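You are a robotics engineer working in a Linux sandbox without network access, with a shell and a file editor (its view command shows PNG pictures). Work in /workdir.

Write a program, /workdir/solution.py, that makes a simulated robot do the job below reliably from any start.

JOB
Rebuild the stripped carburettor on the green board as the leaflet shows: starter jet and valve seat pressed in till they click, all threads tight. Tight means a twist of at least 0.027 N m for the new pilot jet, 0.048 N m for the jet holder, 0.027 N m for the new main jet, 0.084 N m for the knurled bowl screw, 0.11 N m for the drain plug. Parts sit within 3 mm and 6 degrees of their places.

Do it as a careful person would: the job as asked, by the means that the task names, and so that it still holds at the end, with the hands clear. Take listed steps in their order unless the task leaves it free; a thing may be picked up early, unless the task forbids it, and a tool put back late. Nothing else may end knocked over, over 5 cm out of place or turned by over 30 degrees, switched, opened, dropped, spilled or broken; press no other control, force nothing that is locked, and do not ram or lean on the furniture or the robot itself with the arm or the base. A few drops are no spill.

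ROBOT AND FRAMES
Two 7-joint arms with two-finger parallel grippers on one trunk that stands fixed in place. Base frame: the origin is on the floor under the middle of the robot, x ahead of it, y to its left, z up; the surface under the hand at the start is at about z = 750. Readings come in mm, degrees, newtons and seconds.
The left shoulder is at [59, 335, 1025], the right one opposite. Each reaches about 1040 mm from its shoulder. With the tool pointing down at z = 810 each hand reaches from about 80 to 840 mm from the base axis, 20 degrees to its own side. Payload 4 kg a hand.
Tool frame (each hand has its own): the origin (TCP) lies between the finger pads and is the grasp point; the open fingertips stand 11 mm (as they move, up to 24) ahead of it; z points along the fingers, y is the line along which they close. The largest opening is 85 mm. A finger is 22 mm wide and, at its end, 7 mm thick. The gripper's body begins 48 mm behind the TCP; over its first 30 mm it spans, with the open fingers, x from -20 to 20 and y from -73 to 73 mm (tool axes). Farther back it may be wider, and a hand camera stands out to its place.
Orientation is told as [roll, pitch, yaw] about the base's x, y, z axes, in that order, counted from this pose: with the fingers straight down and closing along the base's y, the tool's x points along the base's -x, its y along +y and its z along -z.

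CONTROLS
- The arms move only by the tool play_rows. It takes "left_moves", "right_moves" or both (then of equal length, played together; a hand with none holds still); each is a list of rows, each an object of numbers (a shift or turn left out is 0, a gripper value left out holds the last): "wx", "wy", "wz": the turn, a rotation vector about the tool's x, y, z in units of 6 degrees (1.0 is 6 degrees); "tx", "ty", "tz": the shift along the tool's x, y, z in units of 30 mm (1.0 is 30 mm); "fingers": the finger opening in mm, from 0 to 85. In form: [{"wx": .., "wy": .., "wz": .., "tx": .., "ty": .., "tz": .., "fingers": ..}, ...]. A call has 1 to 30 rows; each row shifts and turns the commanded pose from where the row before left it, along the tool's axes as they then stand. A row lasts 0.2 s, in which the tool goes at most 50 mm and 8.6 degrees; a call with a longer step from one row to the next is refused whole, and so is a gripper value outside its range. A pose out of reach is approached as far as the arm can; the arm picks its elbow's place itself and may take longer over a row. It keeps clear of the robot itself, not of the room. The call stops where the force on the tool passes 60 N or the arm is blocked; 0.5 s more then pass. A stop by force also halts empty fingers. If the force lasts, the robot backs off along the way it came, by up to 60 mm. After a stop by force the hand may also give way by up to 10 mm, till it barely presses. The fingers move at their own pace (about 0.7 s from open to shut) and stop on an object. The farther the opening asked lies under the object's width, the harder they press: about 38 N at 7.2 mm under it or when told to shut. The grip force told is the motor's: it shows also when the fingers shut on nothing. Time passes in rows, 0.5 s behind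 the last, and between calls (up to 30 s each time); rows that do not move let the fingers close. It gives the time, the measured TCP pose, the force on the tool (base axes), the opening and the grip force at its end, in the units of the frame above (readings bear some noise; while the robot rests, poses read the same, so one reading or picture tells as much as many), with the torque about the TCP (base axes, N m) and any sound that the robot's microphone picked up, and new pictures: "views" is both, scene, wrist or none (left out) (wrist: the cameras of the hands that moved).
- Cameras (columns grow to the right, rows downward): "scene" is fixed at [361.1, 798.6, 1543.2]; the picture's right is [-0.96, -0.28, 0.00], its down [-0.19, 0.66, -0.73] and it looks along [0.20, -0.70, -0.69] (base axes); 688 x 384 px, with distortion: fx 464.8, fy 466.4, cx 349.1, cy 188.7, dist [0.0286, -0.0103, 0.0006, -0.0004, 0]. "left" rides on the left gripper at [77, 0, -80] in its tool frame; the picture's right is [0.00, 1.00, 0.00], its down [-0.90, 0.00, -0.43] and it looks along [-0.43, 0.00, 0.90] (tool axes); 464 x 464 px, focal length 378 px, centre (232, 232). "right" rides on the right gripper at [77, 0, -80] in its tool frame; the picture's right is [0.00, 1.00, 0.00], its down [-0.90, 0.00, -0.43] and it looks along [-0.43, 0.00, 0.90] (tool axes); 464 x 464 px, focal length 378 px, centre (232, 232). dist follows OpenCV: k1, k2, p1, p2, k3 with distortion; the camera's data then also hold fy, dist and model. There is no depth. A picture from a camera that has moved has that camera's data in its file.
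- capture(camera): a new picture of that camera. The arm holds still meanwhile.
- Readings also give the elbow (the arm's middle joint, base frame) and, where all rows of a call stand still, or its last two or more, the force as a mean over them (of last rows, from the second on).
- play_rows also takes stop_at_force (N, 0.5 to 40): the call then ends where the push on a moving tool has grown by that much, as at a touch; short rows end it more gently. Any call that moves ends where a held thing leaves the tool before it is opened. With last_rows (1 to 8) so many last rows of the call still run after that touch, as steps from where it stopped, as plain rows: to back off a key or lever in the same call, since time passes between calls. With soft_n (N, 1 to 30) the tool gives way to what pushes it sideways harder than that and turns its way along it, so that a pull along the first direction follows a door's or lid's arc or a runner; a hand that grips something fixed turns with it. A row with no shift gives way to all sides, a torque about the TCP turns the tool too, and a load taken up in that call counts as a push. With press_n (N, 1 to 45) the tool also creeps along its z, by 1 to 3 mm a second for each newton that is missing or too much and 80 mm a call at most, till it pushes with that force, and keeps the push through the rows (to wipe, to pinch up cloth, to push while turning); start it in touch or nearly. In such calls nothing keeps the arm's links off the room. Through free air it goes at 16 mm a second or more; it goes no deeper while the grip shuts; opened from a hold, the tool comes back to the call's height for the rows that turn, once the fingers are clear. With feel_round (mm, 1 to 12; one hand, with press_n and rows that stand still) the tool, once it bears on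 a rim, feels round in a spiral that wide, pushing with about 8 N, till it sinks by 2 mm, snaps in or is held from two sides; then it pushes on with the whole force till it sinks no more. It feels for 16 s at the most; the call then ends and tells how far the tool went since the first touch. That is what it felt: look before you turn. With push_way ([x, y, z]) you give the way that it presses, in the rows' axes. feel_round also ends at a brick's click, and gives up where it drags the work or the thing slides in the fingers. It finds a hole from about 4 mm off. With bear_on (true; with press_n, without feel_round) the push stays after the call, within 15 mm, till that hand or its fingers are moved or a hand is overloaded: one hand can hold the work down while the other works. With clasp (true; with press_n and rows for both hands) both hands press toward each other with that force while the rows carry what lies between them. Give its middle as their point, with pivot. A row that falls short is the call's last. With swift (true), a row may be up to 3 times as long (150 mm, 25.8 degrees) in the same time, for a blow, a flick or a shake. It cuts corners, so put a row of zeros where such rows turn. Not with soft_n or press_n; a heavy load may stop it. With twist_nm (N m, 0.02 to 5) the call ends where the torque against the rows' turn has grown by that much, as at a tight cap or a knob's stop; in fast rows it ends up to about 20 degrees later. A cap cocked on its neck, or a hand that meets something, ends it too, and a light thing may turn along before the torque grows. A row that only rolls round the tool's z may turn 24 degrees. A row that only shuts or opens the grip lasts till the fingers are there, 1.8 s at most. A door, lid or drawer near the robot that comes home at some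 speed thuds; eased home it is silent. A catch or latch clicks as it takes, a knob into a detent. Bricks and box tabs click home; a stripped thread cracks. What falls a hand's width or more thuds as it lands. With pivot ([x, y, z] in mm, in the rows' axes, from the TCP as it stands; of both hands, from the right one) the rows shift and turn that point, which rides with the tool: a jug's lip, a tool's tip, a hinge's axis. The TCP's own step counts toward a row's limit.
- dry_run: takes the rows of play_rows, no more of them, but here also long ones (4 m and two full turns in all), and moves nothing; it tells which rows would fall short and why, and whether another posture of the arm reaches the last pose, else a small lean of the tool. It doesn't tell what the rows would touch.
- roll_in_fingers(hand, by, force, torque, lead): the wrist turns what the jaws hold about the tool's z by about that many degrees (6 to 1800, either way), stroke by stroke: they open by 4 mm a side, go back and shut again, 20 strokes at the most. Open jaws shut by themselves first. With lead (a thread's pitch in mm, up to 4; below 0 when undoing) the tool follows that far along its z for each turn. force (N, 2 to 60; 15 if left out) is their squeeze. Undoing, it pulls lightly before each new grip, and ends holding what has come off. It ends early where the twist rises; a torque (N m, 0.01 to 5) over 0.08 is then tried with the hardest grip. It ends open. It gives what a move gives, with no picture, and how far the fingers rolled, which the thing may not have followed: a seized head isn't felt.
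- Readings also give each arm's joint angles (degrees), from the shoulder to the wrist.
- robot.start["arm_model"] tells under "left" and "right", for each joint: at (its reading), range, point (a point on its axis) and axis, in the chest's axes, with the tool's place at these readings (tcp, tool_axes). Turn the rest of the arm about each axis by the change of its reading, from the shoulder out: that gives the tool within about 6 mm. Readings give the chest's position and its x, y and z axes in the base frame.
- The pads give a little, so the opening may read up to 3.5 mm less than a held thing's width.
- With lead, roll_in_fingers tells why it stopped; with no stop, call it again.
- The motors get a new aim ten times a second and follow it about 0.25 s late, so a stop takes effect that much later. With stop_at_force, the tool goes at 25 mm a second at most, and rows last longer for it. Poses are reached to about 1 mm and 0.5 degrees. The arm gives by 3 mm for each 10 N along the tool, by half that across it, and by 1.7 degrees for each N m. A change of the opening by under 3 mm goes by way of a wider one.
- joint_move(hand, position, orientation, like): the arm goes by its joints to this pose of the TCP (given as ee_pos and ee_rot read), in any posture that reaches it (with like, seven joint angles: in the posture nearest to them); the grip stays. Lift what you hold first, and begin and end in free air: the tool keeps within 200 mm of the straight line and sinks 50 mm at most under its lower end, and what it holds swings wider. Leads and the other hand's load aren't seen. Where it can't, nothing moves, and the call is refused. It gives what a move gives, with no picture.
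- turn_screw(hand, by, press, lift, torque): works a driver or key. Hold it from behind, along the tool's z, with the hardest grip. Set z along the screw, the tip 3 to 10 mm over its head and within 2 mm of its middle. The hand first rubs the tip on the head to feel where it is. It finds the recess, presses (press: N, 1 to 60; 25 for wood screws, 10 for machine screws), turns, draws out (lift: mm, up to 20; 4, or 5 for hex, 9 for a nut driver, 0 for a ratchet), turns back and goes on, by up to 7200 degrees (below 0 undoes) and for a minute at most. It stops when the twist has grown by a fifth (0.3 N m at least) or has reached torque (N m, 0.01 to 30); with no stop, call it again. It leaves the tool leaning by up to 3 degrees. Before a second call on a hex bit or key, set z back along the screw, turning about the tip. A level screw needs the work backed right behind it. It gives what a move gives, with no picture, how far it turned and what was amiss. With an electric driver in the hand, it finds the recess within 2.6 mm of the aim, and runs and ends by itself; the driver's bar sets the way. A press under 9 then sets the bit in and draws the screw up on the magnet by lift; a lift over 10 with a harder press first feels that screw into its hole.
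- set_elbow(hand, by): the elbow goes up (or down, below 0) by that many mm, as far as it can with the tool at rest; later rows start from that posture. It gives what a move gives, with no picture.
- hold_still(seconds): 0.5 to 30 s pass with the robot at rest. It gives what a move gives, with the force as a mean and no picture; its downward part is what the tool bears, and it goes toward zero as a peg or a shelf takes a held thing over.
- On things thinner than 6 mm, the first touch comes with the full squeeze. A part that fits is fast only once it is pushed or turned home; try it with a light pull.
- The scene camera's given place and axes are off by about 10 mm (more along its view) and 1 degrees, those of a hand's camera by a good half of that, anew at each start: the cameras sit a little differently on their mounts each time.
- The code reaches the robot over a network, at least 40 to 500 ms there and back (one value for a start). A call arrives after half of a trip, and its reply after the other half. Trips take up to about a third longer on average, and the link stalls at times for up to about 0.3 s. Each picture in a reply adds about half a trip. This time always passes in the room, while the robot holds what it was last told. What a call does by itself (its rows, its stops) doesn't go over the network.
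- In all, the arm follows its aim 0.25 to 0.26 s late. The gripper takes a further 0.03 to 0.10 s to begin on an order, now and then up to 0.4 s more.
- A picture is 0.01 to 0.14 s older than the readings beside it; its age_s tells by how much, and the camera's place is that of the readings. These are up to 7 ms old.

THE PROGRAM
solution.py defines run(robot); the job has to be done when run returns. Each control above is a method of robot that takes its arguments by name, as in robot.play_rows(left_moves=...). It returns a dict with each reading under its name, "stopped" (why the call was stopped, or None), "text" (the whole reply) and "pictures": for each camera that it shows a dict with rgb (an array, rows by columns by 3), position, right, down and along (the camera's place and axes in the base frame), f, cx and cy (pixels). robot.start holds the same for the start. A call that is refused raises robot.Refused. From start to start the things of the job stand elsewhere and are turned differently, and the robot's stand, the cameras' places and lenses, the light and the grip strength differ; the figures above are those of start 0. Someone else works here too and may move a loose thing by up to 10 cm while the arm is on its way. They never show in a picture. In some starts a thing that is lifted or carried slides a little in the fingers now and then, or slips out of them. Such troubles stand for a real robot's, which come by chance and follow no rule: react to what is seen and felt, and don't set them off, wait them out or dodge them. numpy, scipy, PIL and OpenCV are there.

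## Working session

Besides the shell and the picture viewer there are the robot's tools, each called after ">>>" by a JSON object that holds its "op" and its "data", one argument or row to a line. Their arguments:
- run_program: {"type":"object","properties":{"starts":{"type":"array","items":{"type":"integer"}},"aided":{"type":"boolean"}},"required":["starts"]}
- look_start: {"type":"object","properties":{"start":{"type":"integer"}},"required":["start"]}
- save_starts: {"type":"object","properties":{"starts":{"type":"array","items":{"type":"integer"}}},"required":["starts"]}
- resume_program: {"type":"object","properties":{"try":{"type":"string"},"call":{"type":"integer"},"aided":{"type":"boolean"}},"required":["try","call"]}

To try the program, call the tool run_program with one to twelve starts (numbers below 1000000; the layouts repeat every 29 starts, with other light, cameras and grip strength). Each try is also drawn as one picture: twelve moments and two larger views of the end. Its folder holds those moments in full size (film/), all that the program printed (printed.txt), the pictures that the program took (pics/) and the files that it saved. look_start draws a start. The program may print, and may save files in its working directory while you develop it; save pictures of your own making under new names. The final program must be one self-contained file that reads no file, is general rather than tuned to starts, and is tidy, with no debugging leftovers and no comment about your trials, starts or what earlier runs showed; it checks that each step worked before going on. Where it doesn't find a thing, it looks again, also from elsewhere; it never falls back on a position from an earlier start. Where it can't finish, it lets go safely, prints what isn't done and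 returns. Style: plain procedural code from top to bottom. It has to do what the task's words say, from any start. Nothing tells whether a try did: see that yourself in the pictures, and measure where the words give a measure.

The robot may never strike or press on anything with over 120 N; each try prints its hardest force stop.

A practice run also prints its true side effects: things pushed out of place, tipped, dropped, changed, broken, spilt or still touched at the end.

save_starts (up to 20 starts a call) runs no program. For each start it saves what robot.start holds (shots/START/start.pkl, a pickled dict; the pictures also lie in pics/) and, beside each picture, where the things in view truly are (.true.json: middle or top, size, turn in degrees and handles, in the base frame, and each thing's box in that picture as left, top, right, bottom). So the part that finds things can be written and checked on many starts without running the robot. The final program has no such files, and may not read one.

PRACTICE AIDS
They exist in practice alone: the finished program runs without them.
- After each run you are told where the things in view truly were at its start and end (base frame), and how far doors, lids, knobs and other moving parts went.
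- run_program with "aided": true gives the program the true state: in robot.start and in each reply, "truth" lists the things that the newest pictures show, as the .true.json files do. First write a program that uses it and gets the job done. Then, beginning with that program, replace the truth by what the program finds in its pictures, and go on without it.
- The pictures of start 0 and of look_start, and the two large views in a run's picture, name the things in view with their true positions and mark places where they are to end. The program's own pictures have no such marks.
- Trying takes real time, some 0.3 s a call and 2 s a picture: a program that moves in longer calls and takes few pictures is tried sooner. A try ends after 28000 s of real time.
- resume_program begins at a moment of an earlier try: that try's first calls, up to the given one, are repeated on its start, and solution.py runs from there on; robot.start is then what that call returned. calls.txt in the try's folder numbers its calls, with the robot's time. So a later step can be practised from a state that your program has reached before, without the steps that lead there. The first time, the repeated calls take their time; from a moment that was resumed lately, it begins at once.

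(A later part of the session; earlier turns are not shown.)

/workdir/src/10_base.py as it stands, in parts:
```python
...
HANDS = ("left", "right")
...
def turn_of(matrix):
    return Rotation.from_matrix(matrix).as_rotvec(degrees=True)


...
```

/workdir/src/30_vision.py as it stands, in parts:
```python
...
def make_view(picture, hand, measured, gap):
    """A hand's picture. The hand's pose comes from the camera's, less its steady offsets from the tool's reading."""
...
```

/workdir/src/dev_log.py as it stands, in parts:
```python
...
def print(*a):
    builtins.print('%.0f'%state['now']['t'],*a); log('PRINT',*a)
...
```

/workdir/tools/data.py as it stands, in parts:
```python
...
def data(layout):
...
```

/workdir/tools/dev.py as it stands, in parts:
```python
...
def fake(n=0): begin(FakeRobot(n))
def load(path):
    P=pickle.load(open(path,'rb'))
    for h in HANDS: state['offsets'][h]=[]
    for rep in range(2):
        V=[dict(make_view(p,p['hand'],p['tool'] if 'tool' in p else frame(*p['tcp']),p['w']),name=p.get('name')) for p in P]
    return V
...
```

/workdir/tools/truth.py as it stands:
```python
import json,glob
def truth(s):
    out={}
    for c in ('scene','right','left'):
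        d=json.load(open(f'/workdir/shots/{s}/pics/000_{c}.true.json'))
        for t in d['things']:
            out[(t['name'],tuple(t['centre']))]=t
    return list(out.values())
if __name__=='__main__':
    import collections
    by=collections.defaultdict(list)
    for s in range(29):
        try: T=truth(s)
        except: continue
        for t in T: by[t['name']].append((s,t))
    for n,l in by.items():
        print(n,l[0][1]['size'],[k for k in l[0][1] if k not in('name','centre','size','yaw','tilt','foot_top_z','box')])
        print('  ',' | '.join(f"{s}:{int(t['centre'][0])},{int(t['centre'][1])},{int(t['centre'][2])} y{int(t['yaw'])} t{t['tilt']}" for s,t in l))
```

```bash
cd /workdir; ./lg 232; ./lg 239 | tail -60; ls runs | tail -8
```

```text
== /workdir/runs/026_start232
 13.1 calibrate left [-2.6 1. 0.4 -0.5 0.2 -0.4]
 37.4 calibrate right [4. 2.6 -4.9 0.6 0.2 -0.4]
 50.1 survey (300,) 16
 50.1 body (([510.6, -25.3, 762.4]), -210) 0.53 (([508., -23., 830.]), 0, 150.0)
 50.1 search #18 jet baffle 0.75 [626. -50.6 768.2]; valve seat 0.70 [635.1 46.3 768.8]; float bowl 0.70 [483.6 -199.2 785.5]; main jet 0.66 [677.2 254.3 767.9]; pilot jet 0.66 [648.3 172.4 769.8]; drain plug 0.65 [582.6 -335.3 771.1]; starter jet 0.64 
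 88.2 inspect #20 starter jet -> starter jet 0.67 [488.1 129.1 772.3]; pilot jet 0.39 [487.7 129.2 769.7]; float needle 0.32 [488.4 129.4 770.1] | true (([488., 129., 772.]), 0, 110.0)
 88.2 TAKE starter jet right cost 2.6 lean 0 u 102 grip [6. 0. 36.4] 
 95.7 grip #21 d [0.3 0. 0.] tilt 0.3 m 0.73 w 6.4 g 21 true-est [0. 0.5 -0.1] T0
 100.3 grip #22 d [-0.1 -0.1 0.] tilt 0.5 m 0.62 w 6.4 g 20 true-est [0.6 0. -0.5] T0
 100.3 body #22 d [-0.2 0. -0.] 0.0 m 0.70
 107.2 HEARD snap
 107.2 advance True foot [-21.9 -18.7 1.4] F [-0.3 -0.2 0.6]
 109.5 release foot [-21.7 -20.1 -3.2] [-3.3 0.2 11.9]
 116.9 body #24 d [0.1 -0. -0.1] 0.0 m 0.69
 116.9 seen #24 starter jet merit 0.64 miss [-0.1 0.4 -0.9] tilt 0.5 yaw 1 true miss [0.1 0.3 0.2] T0
 129.3 inspect #26 pilot jet -> pilot jet 0.71 [647.7 172.8 769.8]; float needle 0.38 [649. 172.6 770.] | true (([648., 173., 769.]), 0, 62.0)
 129.3 TAKE pilot jet left cost 2.3 lean 0 u 180 grip [6. 0. 32.9] 
 141.6 grip #27 d [-0. -0.1 -0.] tilt 0.1 m 0.85 w 7.3 g 21 true-est [0.3 -0.3 0.4] T0
 146.9 grip #28 d [0.2 0. 0.] tilt 0.7 m 0.81 w 7.3 g 20 true-est [-0. 0.3 0.5] T0
 146.9 body #28 d [-0.2 -0.2 -0.] -0.1 m 0.64
 154.2 advance True foot [20.5 0. 8.5] F [0.3 -0.1 0.]
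 417.9 strokes 25 67(-0.04) 67 67 67 67 67 67 67 67 67 67 67 67 67 67 66 67 67 66 66 67 67 66 67 66 67(-0.04) 67 67 67 67 67 67 66 9!(0.05) 11!(0.00) total 2244
 422.4 body #30 d [-0. 0.2 -0.4] 0.1 m 0.66
 422.4 seen #30 pilot jet merit 0.72 miss [0.2 -0.1 -0.7] tilt 0.2 yaw 4 true miss [0.1 -0.6 -0.5] T0
 428.4 inspect #32 valve seat -> valve seat 0.68 [635. 46.7 768.7]; main jet 0.48 [635.7 48.8 768.]; jet holder 0.36 [633.1 45.6 771.4] | true (([635., 47., 769.]), 0, 62.0)
 428.4 TAKE valve seat left cost 7.1 lean 0 u 41 grip [3.3 0. 31.4] 
 441.9 grip #33 d [-0.8 0.1 0.1] tilt 2.3 m 0.69 w 11.5 g 21 true-est [1.4 -0.7 -0.6] T1
 448.0 grip #34 d [0.4 0.1 -0.1] tilt 0.3 m 0.59 w 11.5 g 21 true-est [-0.1 -0.3 -1.1] T2
 448.0 body #34 d [0.1 0. -0.] -0.1 m 0.61
 454.9 HEARD snap
 454.9 advance True foot [-14.3 -0. 5.1] F [-0.2 -0.1 -0.2]
 457.1 HEARD pop
 457.1 release foot [-15.3 -0.1 3.8] [-3.6 4.9 13.7]
 458.8 HEARD pop
 465.0 body #36 d [-0.1 -0. 0.] -0.0 m 0.67
 465.0 seen #36 valve seat merit 0.79 miss [0.1 0.1 -0.1] tilt 0.4 yaw 1 true miss [-0.1 0. 0.6] T0
 477.2 inspect #38 jet holder -> jet holder 0.69 [643.1 -18.2 771.3]; main jet 0.39 [642.6 -19.9 768.] | true (([643., -18., 771.]), 0, -62.0)
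 477.2 TAKE jet holder right cost 2.2 lean 0 u 208 grip [0. 0. 36.4] 
 490.7 grip #39 d [-0.6 -0.1 0.] tilt 0.6 m 0.65 w 10.0 g 20 true-est [0.2 -0.4 0.3] T0
 496.8 grip #40 d [0.1 0.1 0.1] tilt 0.6 m 0.64 w 10.0 g 21 true-est [0.6 0.7 -0.7] T0
 496.8 body #40 d [-0. -0.2 0.1] 0.1 m 0.63
 503.4 advance False foot [5.1 -0.1 13.5] F [-0.4 0.4 3.7]
 569.8 HEARD snap
 591.6 strokes 230 279(-0.05) 300 301 301 301 301 153!(0.03) 2!(0.07) total 2166
 596.1 body #42 d [-0.3 0.4 0.3] -0.0 m 0.66
 596.1 seen #42 jet holder merit 0.68 miss [0. -0. 0.2] tilt 0.4 yaw 45 true miss [-0.2 -0.4 0.7] T0
 609.1 inspect #44 main jet -> main jet 0.64 [677.2 254.3 767.9] | true (([677., 255., 768.]), 0, 114.0)
 609.1 TAKE main jet left cost 2.3 lean 0 u 180 grip [0. 0. 30.7] 
 617.9 grip #45 d [-0.4 0. -0.] tilt 0.3 m 0.75 w 8.0 g 21 true-est [-0. 0.5 -0.1] T1
 624.0 grip #46 d [-0. 0.5 0.] tilt 0.1 m 0.67 w 8.0 g 20 true-est [0.3 0. -0.2] T1
 624.0 body #46 d [0.4 0.1 0.] -0.2 m 0.64
 630.6 advance True foot [4.7 -0.4 27.2] F [0.2 0.3 0.2]
 720.3 strokes 230 277 300 301 301 300 300 158!(0.04) 1!(0.02) total 2168
 724.7 body #48 d [0. -0.2 -0.2] 0.2 m 0.64
 724.7 seen #48 main jet merit 0.58 miss [-0.1 0.2 -0.4] tilt 0.1 yaw 26 true miss [-0.6 -0.3 -0.2] T0
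 730.2 inspect #50 float needle -> float needle 0.61 [661.2 150.6 769.7] | true (([661., 151., 770.]), 0, -109.0)
 730.2 TAKE float needle left cost 4.3 lean 0 u 167 grip [2.2 0. 30.9] 
 745.0 grip #51 d [-0.8 -0. -0.] tilt 0.1 m 0.71 w 4.3 g 18 true-est [-0.3 -0.4 -0.4] T1
 748.8 grip #52 d [0.2 -0. 0.] tilt 0.7 m 0.71 w 4.3 g 18 true-est [0.1 -0.2 -0.3] T1
 748.8 body #52 d [-0.1 -0.2 -0.] -0.0 m 0.66
 756.4 advance True foot [-14.8 0.4 13.] F [0.7 0.1 0.4]
 756.4 release foot [-14.8 0.4 13.] [0.7 0.1 0.4]
 762.8 body #54 d [-0.3 0.4 -0.2] 0.0 m 0.66
 762.8 seen #54 float needle merit 0.51 miss [0. 0.1 0.8] tilt 0.3 yaw -6 true miss [0. -0.3 0.8] T0
 778.5 inspect #56 jet baffle -> jet baffle 0.83 [626.1 -50.2 768.3]; drain plug 0.43 [626.4 -48.9 770.9] | true (([626., -50., 768.]), 0, -175.0)
 778.5 TAKE jet baffle right cost 3.7 lean 0 u 183 grip [0. 0. 28.4] 
 792.3 grip #57 d [-0.2 0.1 0.1] tilt 0.2 m 0.61 w 17.1 g 20 true-est [0. -0.3 -0.4] T1
 797.0 grip #58 d [0. -0. 0.1] tilt 0.5 m 0.67 w 17.1 g 21 true-est [-0.1 0.3 -0.7] T0
 797.0 body #58 d [0. -0.1 0.1] -0.1 m 0.66
 803.7 advance True foot [5.8 1.8 27.4] F [0.8 -0.1 0.7]
 804.8 grip #59 d [-0.1 0. 0.1] tilt 0.6 m 0.70 w 17.1 g 21 true-est [0.4 0.4 -0.9] T0
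 804.8 body #59 d [0.3 -0.2 0.1] -0.1 m 0.66
 812.6 advance False foot [4.7 -0.2 16.3] F [0.1 -0.8 0.9]
 812.6 release foot [4.7 -0.2 16.3] [0.1 -0.8 0.9]
 815.5 PRINT Trouble with the jet baffle: there is no free sight of the place.
 823.4 body #61 d [-0.1 0.5 0.1] 0.2 m 0.66
 872.1 survey (260, None) 16
 872.1 search #77 jet baffle 0.46 [730.5 -68.6 759.] T90
 892.5 inspect #79 jet baffle -> jet baffle 0.36 [730.5 -67.5 757.3] T98 | true (([507., -23., 888.]), 0, 110.0)
 907.6 inspect #81 jet baffle -> | true (([507., -23., 888.]), 0, 110.0)
 907.6 PRINT Trouble with the jet baffle: there is no way to get at it.
 928.5 body #83 d [0.1 -0.3 -0.3] -0.0 m 0.64
 941.2 inspect #85 jet baffle -> jet baffle 0.37 [730.8 -67.1 757.6] T100 | true (([507., -23., 888.]), 0, 110.0)
 941.2 PRINT Trouble with the jet baffle: there is no way to get at it.
 959.8 body #87 d [-0.3 0.2 0.1] -0.0 m 0.68
 965.3 inspect #89 jet baffle -> | true (([507., -23., 888.]), 0, 110.0)
 973.1 inspect #91 jet baffle -> | true (([507., -23., 888.]), 0, 110.0)
 981.3 inspect #93 jet baffle -> | true (([507., -23., 888.]), 0, 110.0)
 996.5 inspect #95 jet baffle -> jet baffle 0.45 [613. 158.6 771.5] T81 | true (([507., -23., 888.]), 0, 110.0)
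 996.5 TAKE jet baffle left cost 6.5 lean 6 u 196 grip [-11.8 0. 25.6] -> relay [490.4 143.1 771.7]
1008.0 PRINT Trouble with the jet baffle: the fingers did not get it.
1017.3 body #97 d [0. 0. -0.2] 0.1 m 0.63
1025.3 PRINT Not fitted: jet baffle, twin float, gasket, float bowl, first screw, second screw, copper washer, drain plug, intake collar.
1025.3 end real 1976 cpu 95 pics 97
 906.4 survey (300, None) 16
 906.4 search #79 float needle 0.33 [717.3 -113.3 770.]
 937.0 inspect #81 float needle -> | true (([447., 323., 758.]), 0, 119.0)
 943.1 inspect #83 float needle -> | true (([447., 323., 758.]), 0, 119.0)
 950.0 inspect #85 float needle -> | true (([447., 323., 758.]), 0, 119.0)
1004.4 survey (200, None) 20
1004.4 search #105 float needle 0.49 [446.7 323.1 757.8]
1023.0 inspect #107 float needle -> float needle 0.40 [447.4 322.6 757.9] | true (([447., 323., 758.]), 0, 119.0)
1023.0 TAKE float needle left cost 4.4 lean 0 u 92 grip [-2.2 0. 30.9] 
1035.5 grip #108 d [0.3 0. 0.] tilt 1.2 m 0.42 w 4.9 g 40 true-est [-0.6 -0.3 -0.] T0
1039.9 grip #109 d [0.1 0.3 -0.] tilt 1.1 m 0.50 w 4.9 g 40 true-est [-0.7 -0.1 -0.4] T0
1039.9 body #109 d [0.1 -0.1 0.] -0.3 m 0.52
1047.6 advance False foot [-14.6 0.2 12.2] F [0.1 -0.3 3.1]
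1047.6 release foot [-14.6 0.2 12.2] [0.1 -0.3 3.1]
1048.7 HEARD pop
1055.3 body #111 d [0.3 -0. 0.] 0.1 m 0.60
1055.3 seen #111 float needle merit 0.52 miss [-0.2 0. -0.3] tilt 0.3 yaw 0 true miss [-0.2 -0. 0.7] T0
1061.7 inspect #113 jet baffle -> jet baffle 0.80 [479.6 287. 768.3]; drain plug 0.38 [478.9 286. 771.1] | true (([480., 287., 768.]), 0, 78.0)
1061.7 TAKE jet baffle left cost 3.5 lean 0 u 112 grip [0. 0. 28.4] 
1070.7 grip #114 d [-0.2 0.1 0.2] tilt 1.5 m 0.56 w 17.3 g 43 true-est [0.1 0.2 -0.4] T0
1075.0 grip #115 d [0.2 -0.1 0.1] tilt 1.3 m 0.57 w 17.3 g 43 true-est [0.2 -0.1 -0.5] T0
1075.0 body #115 d [-0.3 -0. 0.1] 0.1 m 0.55
1083.5 advance False foot [4.8 -0.4 16.3] F [0.3 -1.5 2.6]
1083.5 release foot [4.8 -0.4 16.3] [0.3 -1.5 2.6]
1085.9 PRINT Trouble with the jet baffle: there is no free sight of the place.
1093.7 body #117 d [0.2 0.1 -0.2] -0.0 m 0.57
1142.5 survey (260, None) 16
1142.5 search #133 jet baffle 0.41 [740.3 226.1 759.6] T91
1164.9 inspect #135 jet baffle -> | true (([618., 38., 888.]), 0, 36.0)
1173.2 inspect #137 jet baffle -> | true (([618., 38., 888.]), 0, 36.0)
1180.8 inspect #139 jet baffle -> | true (([618., 38., 888.]), 0, 36.0)
1227.1 survey (300, None) 16
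1227.1 search #155 jet baffle 0.32 [742.1 225.5 757.7] T89
1246.5 inspect #157 jet baffle -> | true (([618., 38., 888.]), 0, 36.0)
1253.4 inspect #159 jet baffle -> | true (([618., 38., 888.]), 0, 36.0)
1264.2 inspect #161 jet baffle -> | true (([618., 38., 888.]), 0, 36.0)
1326.0 survey (200, None) 20
1326.0 search #181 
1326.0 PRINT Trouble with the jet baffle: it was not found.
1345.5 body #183 d [-0.1 0. -0.2] 0.0 m 0.55
1395.4 survey (260, None) 16
1395.4 search #199 jet baffle 0.42 [740.7 227.6 759.8] T98
1419.2 inspect #201 jet baffle -> | true (([618., 38., 888.]), 0, 36.0)
1428.0 inspect #203 jet baffle -> | true (([618., 38., 888.]), 0, 36.0)
1435.7 inspect #205 jet baffle -> | true (([618., 38., 888.]), 0, 36.0)
1435.7 TAKE jet baffle left cost 6.8 lean 65 u 298 grip [-0.9 -0. 31.] -> relay [484.9 -89.6 763.]
1449.3 PRINT Trouble with the jet baffle: the arm does not reach its goal.
1460.0 body #207 d [-0.1 -0.1 -0.1] -0.0 m 0.56
1467.9 inspect #209 jet baffle -> | true (([618., 38., 888.]), 0, 36.0)
1475.0 inspect #211 jet baffle -> | true (([618., 38., 888.]), 0, 36.0)
1487.9 inspect #213 jet baffle -> | true (([618., 38., 888.]), 0, 36.0)
1504.3 survey (260, ([446.1, 417.7, 756.8])) 4
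1504.3 search #217 jet baffle 0.38 [713.9 414.8 757.4] T93
1514.9 inspect #219 jet baffle -> | true (([618., 38., 888.]), 0, 36.0)
1522.8 inspect #221 jet baffle -> | true (([618., 38., 888.]), 0, 36.0)
1528.2 inspect #223 jet baffle -> | true (([618., 38., 888.]), 0, 36.0)
1528.2 PRINT Trouble with the jet baffle: there is no free sight of the place.
1539.8 body #225 d [0.2 -0. 0.1] -0.0 m 0.56
1548.0 PRINT Not fitted: jet baffle, twin float, gasket, float bowl, first screw, second screw, copper washer, drain plug, intake collar.
1548.0 end real 2621 cpu 189 pics 225
025_start232
025_start239
025_start244
025_start251
025_start259
025_start260
026_start232
026_start239
```

```bash
cd /workdir; ls runs/026_start232; cat runs/026_start232/printed.txt | head -20; grep -n -i "snap\|pop" -r runs/*/calls.txt | head -20; grep -rn -i "pop" runs/*/printed.txt runs/*/log.txt 2>/dev/null | cut -c1-260 | head -30
```

```text
calls.txt
data.pkl
film
film.png
joints.txt
log.txt
pics
printed.txt
solution.py
times.txt
816 Trouble with the jet baffle: there is no free sight of the place.
908 Trouble with the jet baffle: there is no way to get at it.
941 Trouble with the jet baffle: there is no way to get at it.
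1008 Trouble with the jet baffle: the fingers did not get it.
1025 Not fitted: jet baffle, twin float, gasket, float bowl, first screw, second screw, copper washer, drain plug, intake collar.
runs/017_start0/log.txt:24:      HEARD pop 191.2
runs/017_start0/log.txt:26:     {'heard': 'pop', 'fingers rolled': 720.0, 'strokes': 6}
runs/026_start232/log.txt:32: 457.1    HEARD pop
runs/026_start232/log.txt:34: 458.8    HEARD pop
runs/026_start239/log.txt:39: 503.4    HEARD snap, pop
runs/026_start239/log.txt:82:1048.7    HEARD pop
```

```bash
cd /workdir; awk '$2>440 && $2<462' runs/026_start232/joints.txt | cut -c1-220; echo; grep -n "valve seat\|HEARD" runs/026_start239/log.txt | cut -c1-200
```

```text
left 441.1 [638.3, 47.2, 793.1] [-0.1, -0.2, 14.7] [17.6, 60.9, -21.0, 56.7, 20.3, 65.2, 128.4] 11.5 [0.6, 1.0, -0.2] [-0.01, 0.0, 0.02]
left 441.9 [636.9, 47.6, 817.6] [0.3, 0.1, 15.2] [17.8, 59.5, -21.3, 55.1, 19.8, 68.8, 128.3] 11.5 [0.1, -0.2, -0.8] [0.04, -0.05, -0.01]
left 443.6 [636.8, 48.4, 971.6] [0.3, 0.1, 15.2] [19.2, 53.2, -22.7, 39.1, 18.1, 90.3, 131.5] 11.5 [0.8, -0.2, -0.3] [0.02, 0.0, -0.02]
left 448.0 [523.4, -31.2, 928.6] [0.0, 0.3, 150.0] [40.1, 42.8, 4.7, 64.8, -3.4, 72.2, -5.6] 11.5 [0.4, 1.0, -0.4] [-0.01, 0.0, 0.0]
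left 449.2 [520.7, -33.3, 909.1] [-0.1, -0.1, 150.4] [40.4, 44.0, 4.7, 66.3, -3.4, 69.9, -6.2] 11.5 [-0.7, -0.2, -0.2] [0.0, 0.03, 0.01]
left 450.0 [521.2, -30.8, 908.4] [0.0, -0.2, 149.9] [40.1, 43.8, 4.5, 66.7, -3.3, 69.7, -5.6] 11.5 [0.5, 0.6, -1.0] [-0.04, -0.01, 0.02]
left 450.9 [520.9, -30.6, 907.8] [0.0, 0.3, 150.4] [40.2, 43.5, 4.7, 67.5, -3.4, 68.8, -6.0] 11.5 [0.0, 0.0, 0.3] [-0.01, -0.05, -0.01]
left 451.7 [522.0, -31.4, 910.2] [0.5, -0.3, 149.9] [39.7, 43.9, 4.3, 66.2, -3.7, 70.2, -5.3] 11.5 [-0.4, -1.1, -0.5] [-0.01, -0.02, -0.02]
left 452.6 [520.8, -31.3, 909.3] [-0.3, 0.1, 150.4] [40.5, 43.6, 4.8, 67.0, -3.2, 69.4, -6.3] 11.5 [0.0, -0.7, 0.1] [0.02, 0.03, 0.01]
left 454.9 [520.7, -30.9, 901.6] [-0.1, 0.2, 150.3] [40.3, 43.9, 4.6, 67.8, -3.3, 68.2, -6.1] 10.9 [-0.2, -0.1, -0.2] [-0.04, 0.0, -0.01]
left 457.1 [521.5, -31.3, 900.2] [-0.1, 0.5, 150.3] [40.3, 43.9, 4.6, 68.2, -3.2, 67.5, -6.2] 10.9 [-3.6, 4.9, 13.7] [0.01, 0.08, -0.01]
left 458.8 [521.2, -31.4, 900.2] [-0.1, 0.5, 150.3] [40.3, 43.9, 4.6, 68.3, -3.2, 67.5, -6.2] 15.0 [-1.1, -0.8, 0.4] [-0.01, -0.02, -0.01]
left 459.6 [521.0, -34.2, 915.3] [-0.2, 0.1, 150.3] [40.5, 43.6, 4.6, 65.8, -3.1, 70.7, -6.5] 15.0 [0.4, -0.6, -1.0] [-0.02, 0.05, -0.01]
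left 460.8 [519.5, -33.2, 962.3] [-0.2, 0.2, 150.4] [40.4, 41.3, 4.5, 61.3, -2.8, 77.3, -6.8] 15.0 [-0.1, -0.4, 0.5] [0.03, -0.01, 0.0]
left 461.8 [518.7, -29.3, 955.0] [-0.2, 0.1, 151.5] [40.3, 41.2, 4.7, 63.0, -3.0, 75.9, -7.5] 85.0 [-0.1, -0.1, -0.4] [-0.02, 0.01, 0.0]

5:  52.2 search #18 jet baffle 0.76 [479.7 287.1 767.9]; jet holder 0.62 [577.  269.9 771.2]; float bowl 0.62 [637.2 213.  785.3]; main jet 0.61 [578.1 334.9 767.9]; drain plug 0.61 [ 468.6 -145.8  77
20: 175.4    HEARD snap
34: 475.2 inspect #37 valve seat -> valve seat 0.66 [475.8  50.8 768.9]; main jet 0.41 [475.4  52.9 768. ]; jet holder 0.34 [477.2  48.6 771.4] | true (array([476.,  51., 769.]), 0, 112.0)
35: 475.2 TAKE valve seat left cost 6.7 lean 0 u 154 grip [-3.3  0.  31.4] 
39: 503.4    HEARD snap, pop
43: 514.2   seen #41 valve seat merit 0.66 miss [-0.1  0.  -0.3] tilt 0.6 yaw 0 true miss [-0.5  0.   0.5] T0
82:1048.7    HEARD pop
```

```bash
cd /workdir; export OMP_NUM_THREADS=1 OPENBLAS_NUM_THREADS=1; cat > /tmp/b.py <<'E'
exec(open('/workdir/tools/dev.py').read())
for run_ in ('026_start232','026_start239'):
    D=pickle.load(open(f'/workdir/runs/{run_}/data.pkl','rb')); fake(0)
    for h in HANDS:
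        P=[p for p in D['pics'] if p['hand']==h]
        for p in P: p['rgb']=np.zeros((4,4,3),np.uint8)
        for rep in range(2): V=[make_view(p,h,p['tool'],p['w']) for p in P]
        r=np.array([v['tool'][:3,3]-p['tool'][:3,3] for v,p in zip(V,P)]); a=np.array([turn_of(v['tool'][:3,:3].T@p['tool'][:3,:3]) for v,p in zip(V,P)])
        print(run_,h,len(P),r.mean(0),r.std(0),a.mean(0),a.std(0))
E
python3 /tmp/b.py; sed -n 1,60p runs/026_start232/calls.txt | cut -c1-200 | head -30; awk '$2>100 && $2<112' runs/026_start232/joints.txt | cut -c1-220;  awk '$2>795 && $2<815' runs/026_start232/joints.txt | cut -c1-220
```

```text
026_start232 left 49 [-0.   -0.01 -0.  ] [0.22 0.3  0.34] [ 0.03 -0.03 -0.08] [0.11 0.07 0.05]
026_start232 right 48 [ 0.    0.01 -0.  ] [0.29 0.4  0.32] [ 0.04 -0.02 -0.09] [0.09 0.09 0.06]
026_start239 left 148 [ 0.   -0.    0.01] [0.27 0.36 0.49] [-0.02  0.   -0.04] [0.08 0.06 0.07]
026_start239 right 77 [ 0.01 -0.01 -0.  ] [0.26 0.39 0.35] [ 0.05 -0.01 -0.06] [0.09 0.07 0.07]
1 1.0 s play_rows
2 4.8 s play_rows
3 7.5 s play_rows
4 7.6 s capture
5 9.7 s play_rows
6 9.8 s capture
7 11.2 s play_rows
8 11.3 s capture
9 13.1 s play_rows
10 13.2 s capture
11 15.2 s play_rows
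12 15.3 s capture
13 20.7 s play_rows
14 20.9 s capture
15 23.0 s play_rows
16 23.1 s capture
17 24.5 s play_rows
18 24.6 s capture
19 26.0 s play_rows
20 26.1 s capture
21 27.1 s play_rows
22 29.5 s play_rows
23 32.4 s play_rows
24 32.5 s capture
25 33.9 s play_rows
26 34.0 s capture
27 35.5 s play_rows
28 35.6 s capture
29 37.4 s play_rows
30 37.5 s capture
right 100.3 [542.4, -13.9, 932.0] [-0.2, 0.1, 75.2] [44.0, 42.1, 21.5, 67.6, -14.7, 72.8, -128.0] 6.4 [0.7, 0.3, 0.1] [-0.03, -0.02, -0.01]
right 101.4 [541.5, -11.8, 915.7] [-0.3, 0.1, 75.3] [44.2, 42.9, 21.3, 69.3, -15.0, 70.4, -127.9] 6.4 [0.5, 0.7, -0.2] [0.01, 0.0, 0.01]
right 102.3 [540.8, -14.7, 914.3] [0.2, -0.2, 75.3] [43.7, 42.8, 21.0, 69.6, -15.3, 70.3, -127.3] 6.4 [0.5, 0.3, -0.4] [-0.03, -0.03, 0.02]
right 103.1 [541.1, -14.9, 912.8] [0.2, -0.1, 74.8] [43.7, 42.9, 21.2, 69.7, -15.4, 70.1, -127.7] 6.4 [0.3, -0.8, 0.1] [-0.01, 0.04, -0.05]
right 104.0 [540.9, -14.8, 916.4] [-0.2, 0.1, 75.3] [44.1, 42.6, 21.3, 69.6, -14.9, 70.3, -127.6] 6.4 [0.3, 1.0, 0.2] [0.02, -0.01, -0.01]
right 104.8 [540.8, -13.1, 914.9] [-0.2, 0.1, 75.3] [44.2, 42.9, 21.3, 69.5, -15.0, 70.3, -127.8] 6.4 [-0.3, 0.1, -0.5] [0.01, 0.02, -0.01]
right 107.2 [540.5, -14.3, 904.9] [-0.2, 0.1, 75.3] [44.1, 43.3, 21.2, 70.5, -15.2, 68.8, -127.5] 6.4 [-0.3, -0.2, 0.6] [-0.02, -0.01, 0.01]
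right 109.5 [540.9, -13.0, 900.3] [-0.3, 0.0, 75.4] [44.1, 43.6, 21.1, 71.0, -15.3, 67.9, -127.4] 6.4 [-3.3, 0.2, 11.9] [-0.07, 0.08, -0.03]
right 110.9 [540.9, -13.0, 900.2] [-0.3, -0.1, 75.3] [44.1, 43.5, 21.1, 71.1, -15.3, 67.9, -127.4] 10.8 [0.0, -0.4, 0.4] [-0.01, 0.01, 0.0]
right 111.8 [540.4, -13.8, 917.7] [-0.1, 0.4, 74.8] [44.3, 42.8, 21.5, 69.1, -14.9, 71.0, -128.3] 10.8 [-1.0, -0.2, -0.3] [-0.01, -0.03, 0.01]
right 797.0 [506.1, -21.0, 947.2] [0.0, 0.1, 135.1] [26.0, 37.3, -15.8, 73.6, 10.2, 70.5, -87.1] 17.1 [0.7, 0.0, -0.2] [0.01, 0.0, -0.02]
right 798.3 [506.0, -22.8, 931.3] [0.0, 0.1, 135.2] [24.8, 38.1, -17.5, 75.5, 11.7, 68.0, -88.0] 17.1 [0.9, 0.6, -0.5] [-0.01, -0.03, 0.02]
right 799.1 [507.5, -24.3, 930.9] [0.0, -0.3, 134.8] [24.4, 38.3, -17.5, 75.3, 11.3, 68.2, -87.8] 17.1 [0.5, 0.2, 0.6] [-0.01, 0.03, 0.01]
right 800.2 [507.3, -22.9, 930.6] [0.0, 0.3, 134.9] [25.0, 38.3, -17.2, 75.3, 11.7, 68.1, -88.2] 17.1 [0.4, -0.9, 0.0] [-0.04, -0.01, 0.02]
right 801.0 [506.6, -23.2, 932.5] [0.0, -0.1, 135.3] [24.6, 38.1, -17.5, 75.3, 11.4, 68.3, -87.5] 17.1 [0.5, -0.4, -0.1] [-0.02, 0.01, 0.0]
right 801.9 [505.9, -24.3, 931.2] [0.0, -0.1, 135.4] [24.6, 38.1, -17.5, 75.7, 11.4, 68.0, -87.5] 17.1 [0.0, 0.7, -0.3] [0.02, 0.0, 0.02]
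right 803.7 [504.9, -24.3, 920.8] [0.0, 0.2, 135.0] [24.9, 38.4, -17.0, 77.0, 11.7, 66.2, -88.1] 17.1 [0.8, -0.1, 0.7] [0.0, 0.04, 0.0]
right 804.8 [506.9, -21.7, 934.3] [0.0, 0.2, 135.0] [25.2, 38.1, -17.0, 74.9, 11.3, 68.6, -87.8] 17.1 [-0.7, -0.3, 1.4] [0.0, 0.0, -0.01]
right 806.0 [507.6, -24.2, 931.0] [0.0, -0.4, 135.0] [24.5, 38.2, -17.2, 75.3, 11.0, 68.2, -87.4] 17.1 [0.1, 0.3, -0.2] [0.05, 0.0, -0.02]
right 806.9 [506.2, -22.5, 932.2] [0.0, 0.2, 135.0] [25.1, 38.0, -17.0, 75.4, 11.3, 68.2, -87.9] 17.1 [-0.5, -0.7, -0.3] [0.02, -0.01, 0.0]
right 807.7 [506.0, -22.2, 931.2] [0.0, 0.1, 135.0] [25.1, 38.1, -17.0, 75.5, 11.3, 68.0, -87.9] 17.1 [-0.6, -0.1, 0.4] [-0.02, -0.01, 0.0]
right 808.5 [505.9, -24.4, 930.9] [0.0, 0.1, 135.0] [24.9, 37.9, -17.0, 75.8, 11.3, 67.8, -87.8] 17.1 [0.3, 0.3, 0.3] [0.02, -0.02, 0.0]
right 809.4 [506.0, -22.3, 931.8] [0.0, 0.1, 135.0] [25.2, 38.1, -16.9, 75.4, 11.3, 68.1, -87.9] 17.1 [-1.0, 0.5, -1.0] [-0.03, -0.01, -0.01]
right 812.6 [506.9, -22.9, 909.8] [-0.1, 0.1, 135.0] [25.2, 39.3, -16.5, 77.4, 11.6, 64.8, -88.1] 17.1 [0.1, -0.8, 0.9] [0.0, -0.01, 0.01]
right 813.9 [506.1, -22.2, 908.7] [0.5, 0.2, 135.0] [25.5, 39.7, -16.4, 77.0, 11.7, 65.4, -88.2] 21.9 [-0.7, 1.3, -0.1] [-0.01, 0.0, 0.02]
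```

```bash
cd /workdir; grep -rn -i -B3 -A6 "snap" runs/0[01]*/log.txt runs/02[0-5]*/log.txt 2>/dev/null | cut -c1-230 | sed 's/  */ /g' | head -120; cat runs/026_start232/times.txt | awk '{n[$1]++; r[$1]+=$2; s[$1]+=$3} END{for(k in n) print k,n[k],r[k],s[k]}'
```

```text
runs/017_start0/log.txt-3-held [ 0.62 0.04 32.77] [ 0.04 -0.01 -1. ] was [ 1.41 -0.38 32.76] 0.58
runs/017_start0/log.txt-4-over tip [-14.22 -0.58 124.55] tilt 0.3 yaw 0.1 w 10.7 g 37.8 F [-2.3 1.4 -0.7] M [0.04, 0.07, -0.06] t 24.1 | stop: None
runs/017_start0/log.txt-5- foot [-14.85 -0.58 13.03]
runs/017_start0/log.txt:6: HEARD snap 26.7
runs/017_start0/log.txt-7-touch tip [-13.75 -0.86 116.75] tilt 0.4 yaw 0.2 w 10.7 g 37.8 F [ 0.6 -1.1 -6.6] M [0.01, -0.05, 0.03] t 26.7 | stop: the force on the tool changed by as much as was asked
runs/017_start0/log.txt:8: {'heard': 'snap'}
runs/017_start0/log.txt-9- foot [-14.4 -0.86 5.23]
runs/017_start0/log.txt-10-press tip [-13.99 -0.6 116.35] tilt 0.5 yaw 0.2 w 10.7 g 37.4 F [-5.78 5.17 13.19] M [0.15, 0.11, 0.0] t 30.4 | stop: None
runs/017_start0/log.txt-11- foot [-14.67 -0.6 4.83]
runs/017_start0/log.txt-12-measure valve seat [-15.14 -0.08 5.3 ] yaw 3 0.75 body [ 0.32 -0.35 -0.14] 0.6
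runs/017_start0/log.txt-13-jet holder [642.87 -18.44 761.6 ] -61.99610907379396 0.688859454317469
runs/017_start0/log.txt-14-shut tip [-0.21 0.48 10.35] tilt 0.3 yaw -120.1 w 10.1 g 37.9 F [0.33 0.02 0.01] M [0.0, 0.02, -0.01] t 55.3 | stop: None
--
runs/017_start0/log.txt-24- HEARD pop 191.2
runs/017_start0/log.txt-25-rolled {'by': 1080, 'force': 15, 'torque': 0.075, 'lead': 0.75} tip [ 3.87 0.01 20.09] tilt 1.0 yaw -10.1 w 9.8 g 37.9 F [0.3 0.4 0. ] M [0.0, 0.02, 0.01] t 191.2 | stop: it has come off its thread and 
runs/017_start0/log.txt-26- {'heard': 'pop', 'fingers rolled': 720.0, 'strokes': 6}
runs/017_start0/log.txt:27: HEARD snap 234.6
runs/017_start0/log.txt-28-rolled {'by': 1080, 'force': 15, 'torque': 0.075, 'lead': 0.75} tip [ 3.98 -0.64 19.95] tilt 1.6 yaw -120.5 w 16.1 g 0.1 F [ 0.06 -0.12 -0.15] M [0.0, 0.01, -0.01] t 234.6 | stop: the twist at the wrist 
runs/017_start0/log.txt:29: {'heard': 'snap', 'fingers rolled': 513.0, 'strokes': 5}
runs/017_start0/log.txt-30-rolled {'by': 1080, 'force': 15, 'torque': 0.075, 'lead': 0.75} tip [ 3.81 -0.96 19.95] tilt 1.6 yaw -121.6 w 16.1 g 0.1 F [-0.02 -0.05 0.12] M [-0.02, -0.01, 0.02] t 245.5 | stop: the twist at the wris
runs/017_start0/log.txt-31- {'fingers rolled': 1.0, 'strokes': 2}
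runs/017_start0/log.txt-32-measure jet holder [5.18 0.01 8.31] yaw -0 0.86 body [0.43 0.27 0.03] 0.59
runs/017_start0/log.txt-33-main jet [676.81 254.38 761.81] -245.36965326743888 0.7228188509376188
runs/017_start0/log.txt-34-shut tip [-0.8 -0.12 6.56] tilt 0.1 yaw 59.6 w 8.1 g 37.8 F [0.21 0.04 0.4 ] M [0.01, 0.02, 0.01] t 269.2 | stop: None
runs/017_start0/log.txt-35-held [-0.47 -0.42 31. ] [-0.02 0. -1. ] was [-0.5 -0.63 30.99] 0.62
--
runs/020_start87/log.txt-14-body [-0.05 -0.33 0. ] 0.1 0.59
runs/020_start87/log.txt-15-over tip [-12.08 -0.31 132.7 ] tilt 0.6 yaw 0.3 w 4.7 g 20.0 F [-0.4 0. -0.1] M [-0.01, 0.0, 0.01] t 72.1 | stop: None
runs/020_start87/log.txt-16- foot [-14.47 -0.06 22.92]
runs/020_start87/log.txt:17: HEARD snap 75.3
runs/020_start87/log.txt-18-touch tip [-12.69 -0.01 123.5 ] tilt 0.6 yaw 0.3 w 4.7 g 20.0 F [0.2 0.7 0. ] M [0.0, 0.0, -0.01] t 75.3 | stop: the force on the tool changed by as much as was asked
runs/020_start87/log.txt:19: {'heard': 'snap'}
runs/020_start87/log.txt-20- foot [-15.07 0.24 13.71]
runs/020_start87/log.txt-21-measure float needle [-14.82 0.24 10.1 ] yaw -2 0.53 body [ 0.04 0.52 -0.68] 0.59
runs/020_start87/log.txt-22-twin float [609.8 259.2 757.58] yaw -182.7 tilt 21.6 0.65
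runs/020_start87/log.txt-23-shut tip [ 7.81 -0.66 7.91] tilt 0.2 yaw 0.3 w 44.6 g 22.5 F [ 0.11 -0.03 0.2 ] M [0.01, -0.01, 0.05] t 102.4 | stop: None
runs/020_start87/log.txt-24-up tip [ 9.2 16.83 49.61] tilt 0.1 yaw 0.1 w 44.6 g 22.5 F [-0.8 0.6 0.4] M [-0.03, -0.02, 0.0] t 103.8 | stop: None
runs/020_start87/log.txt-25-held [ 7.11 0.35 29.11] [ 0.01 -0.02 -1. ] was [ 7.81 0.72 29.82] 0.53
capture 97 123.51 0
hold_still 5 29.32 29.9
play_rows 426 1727.89 995.4
```

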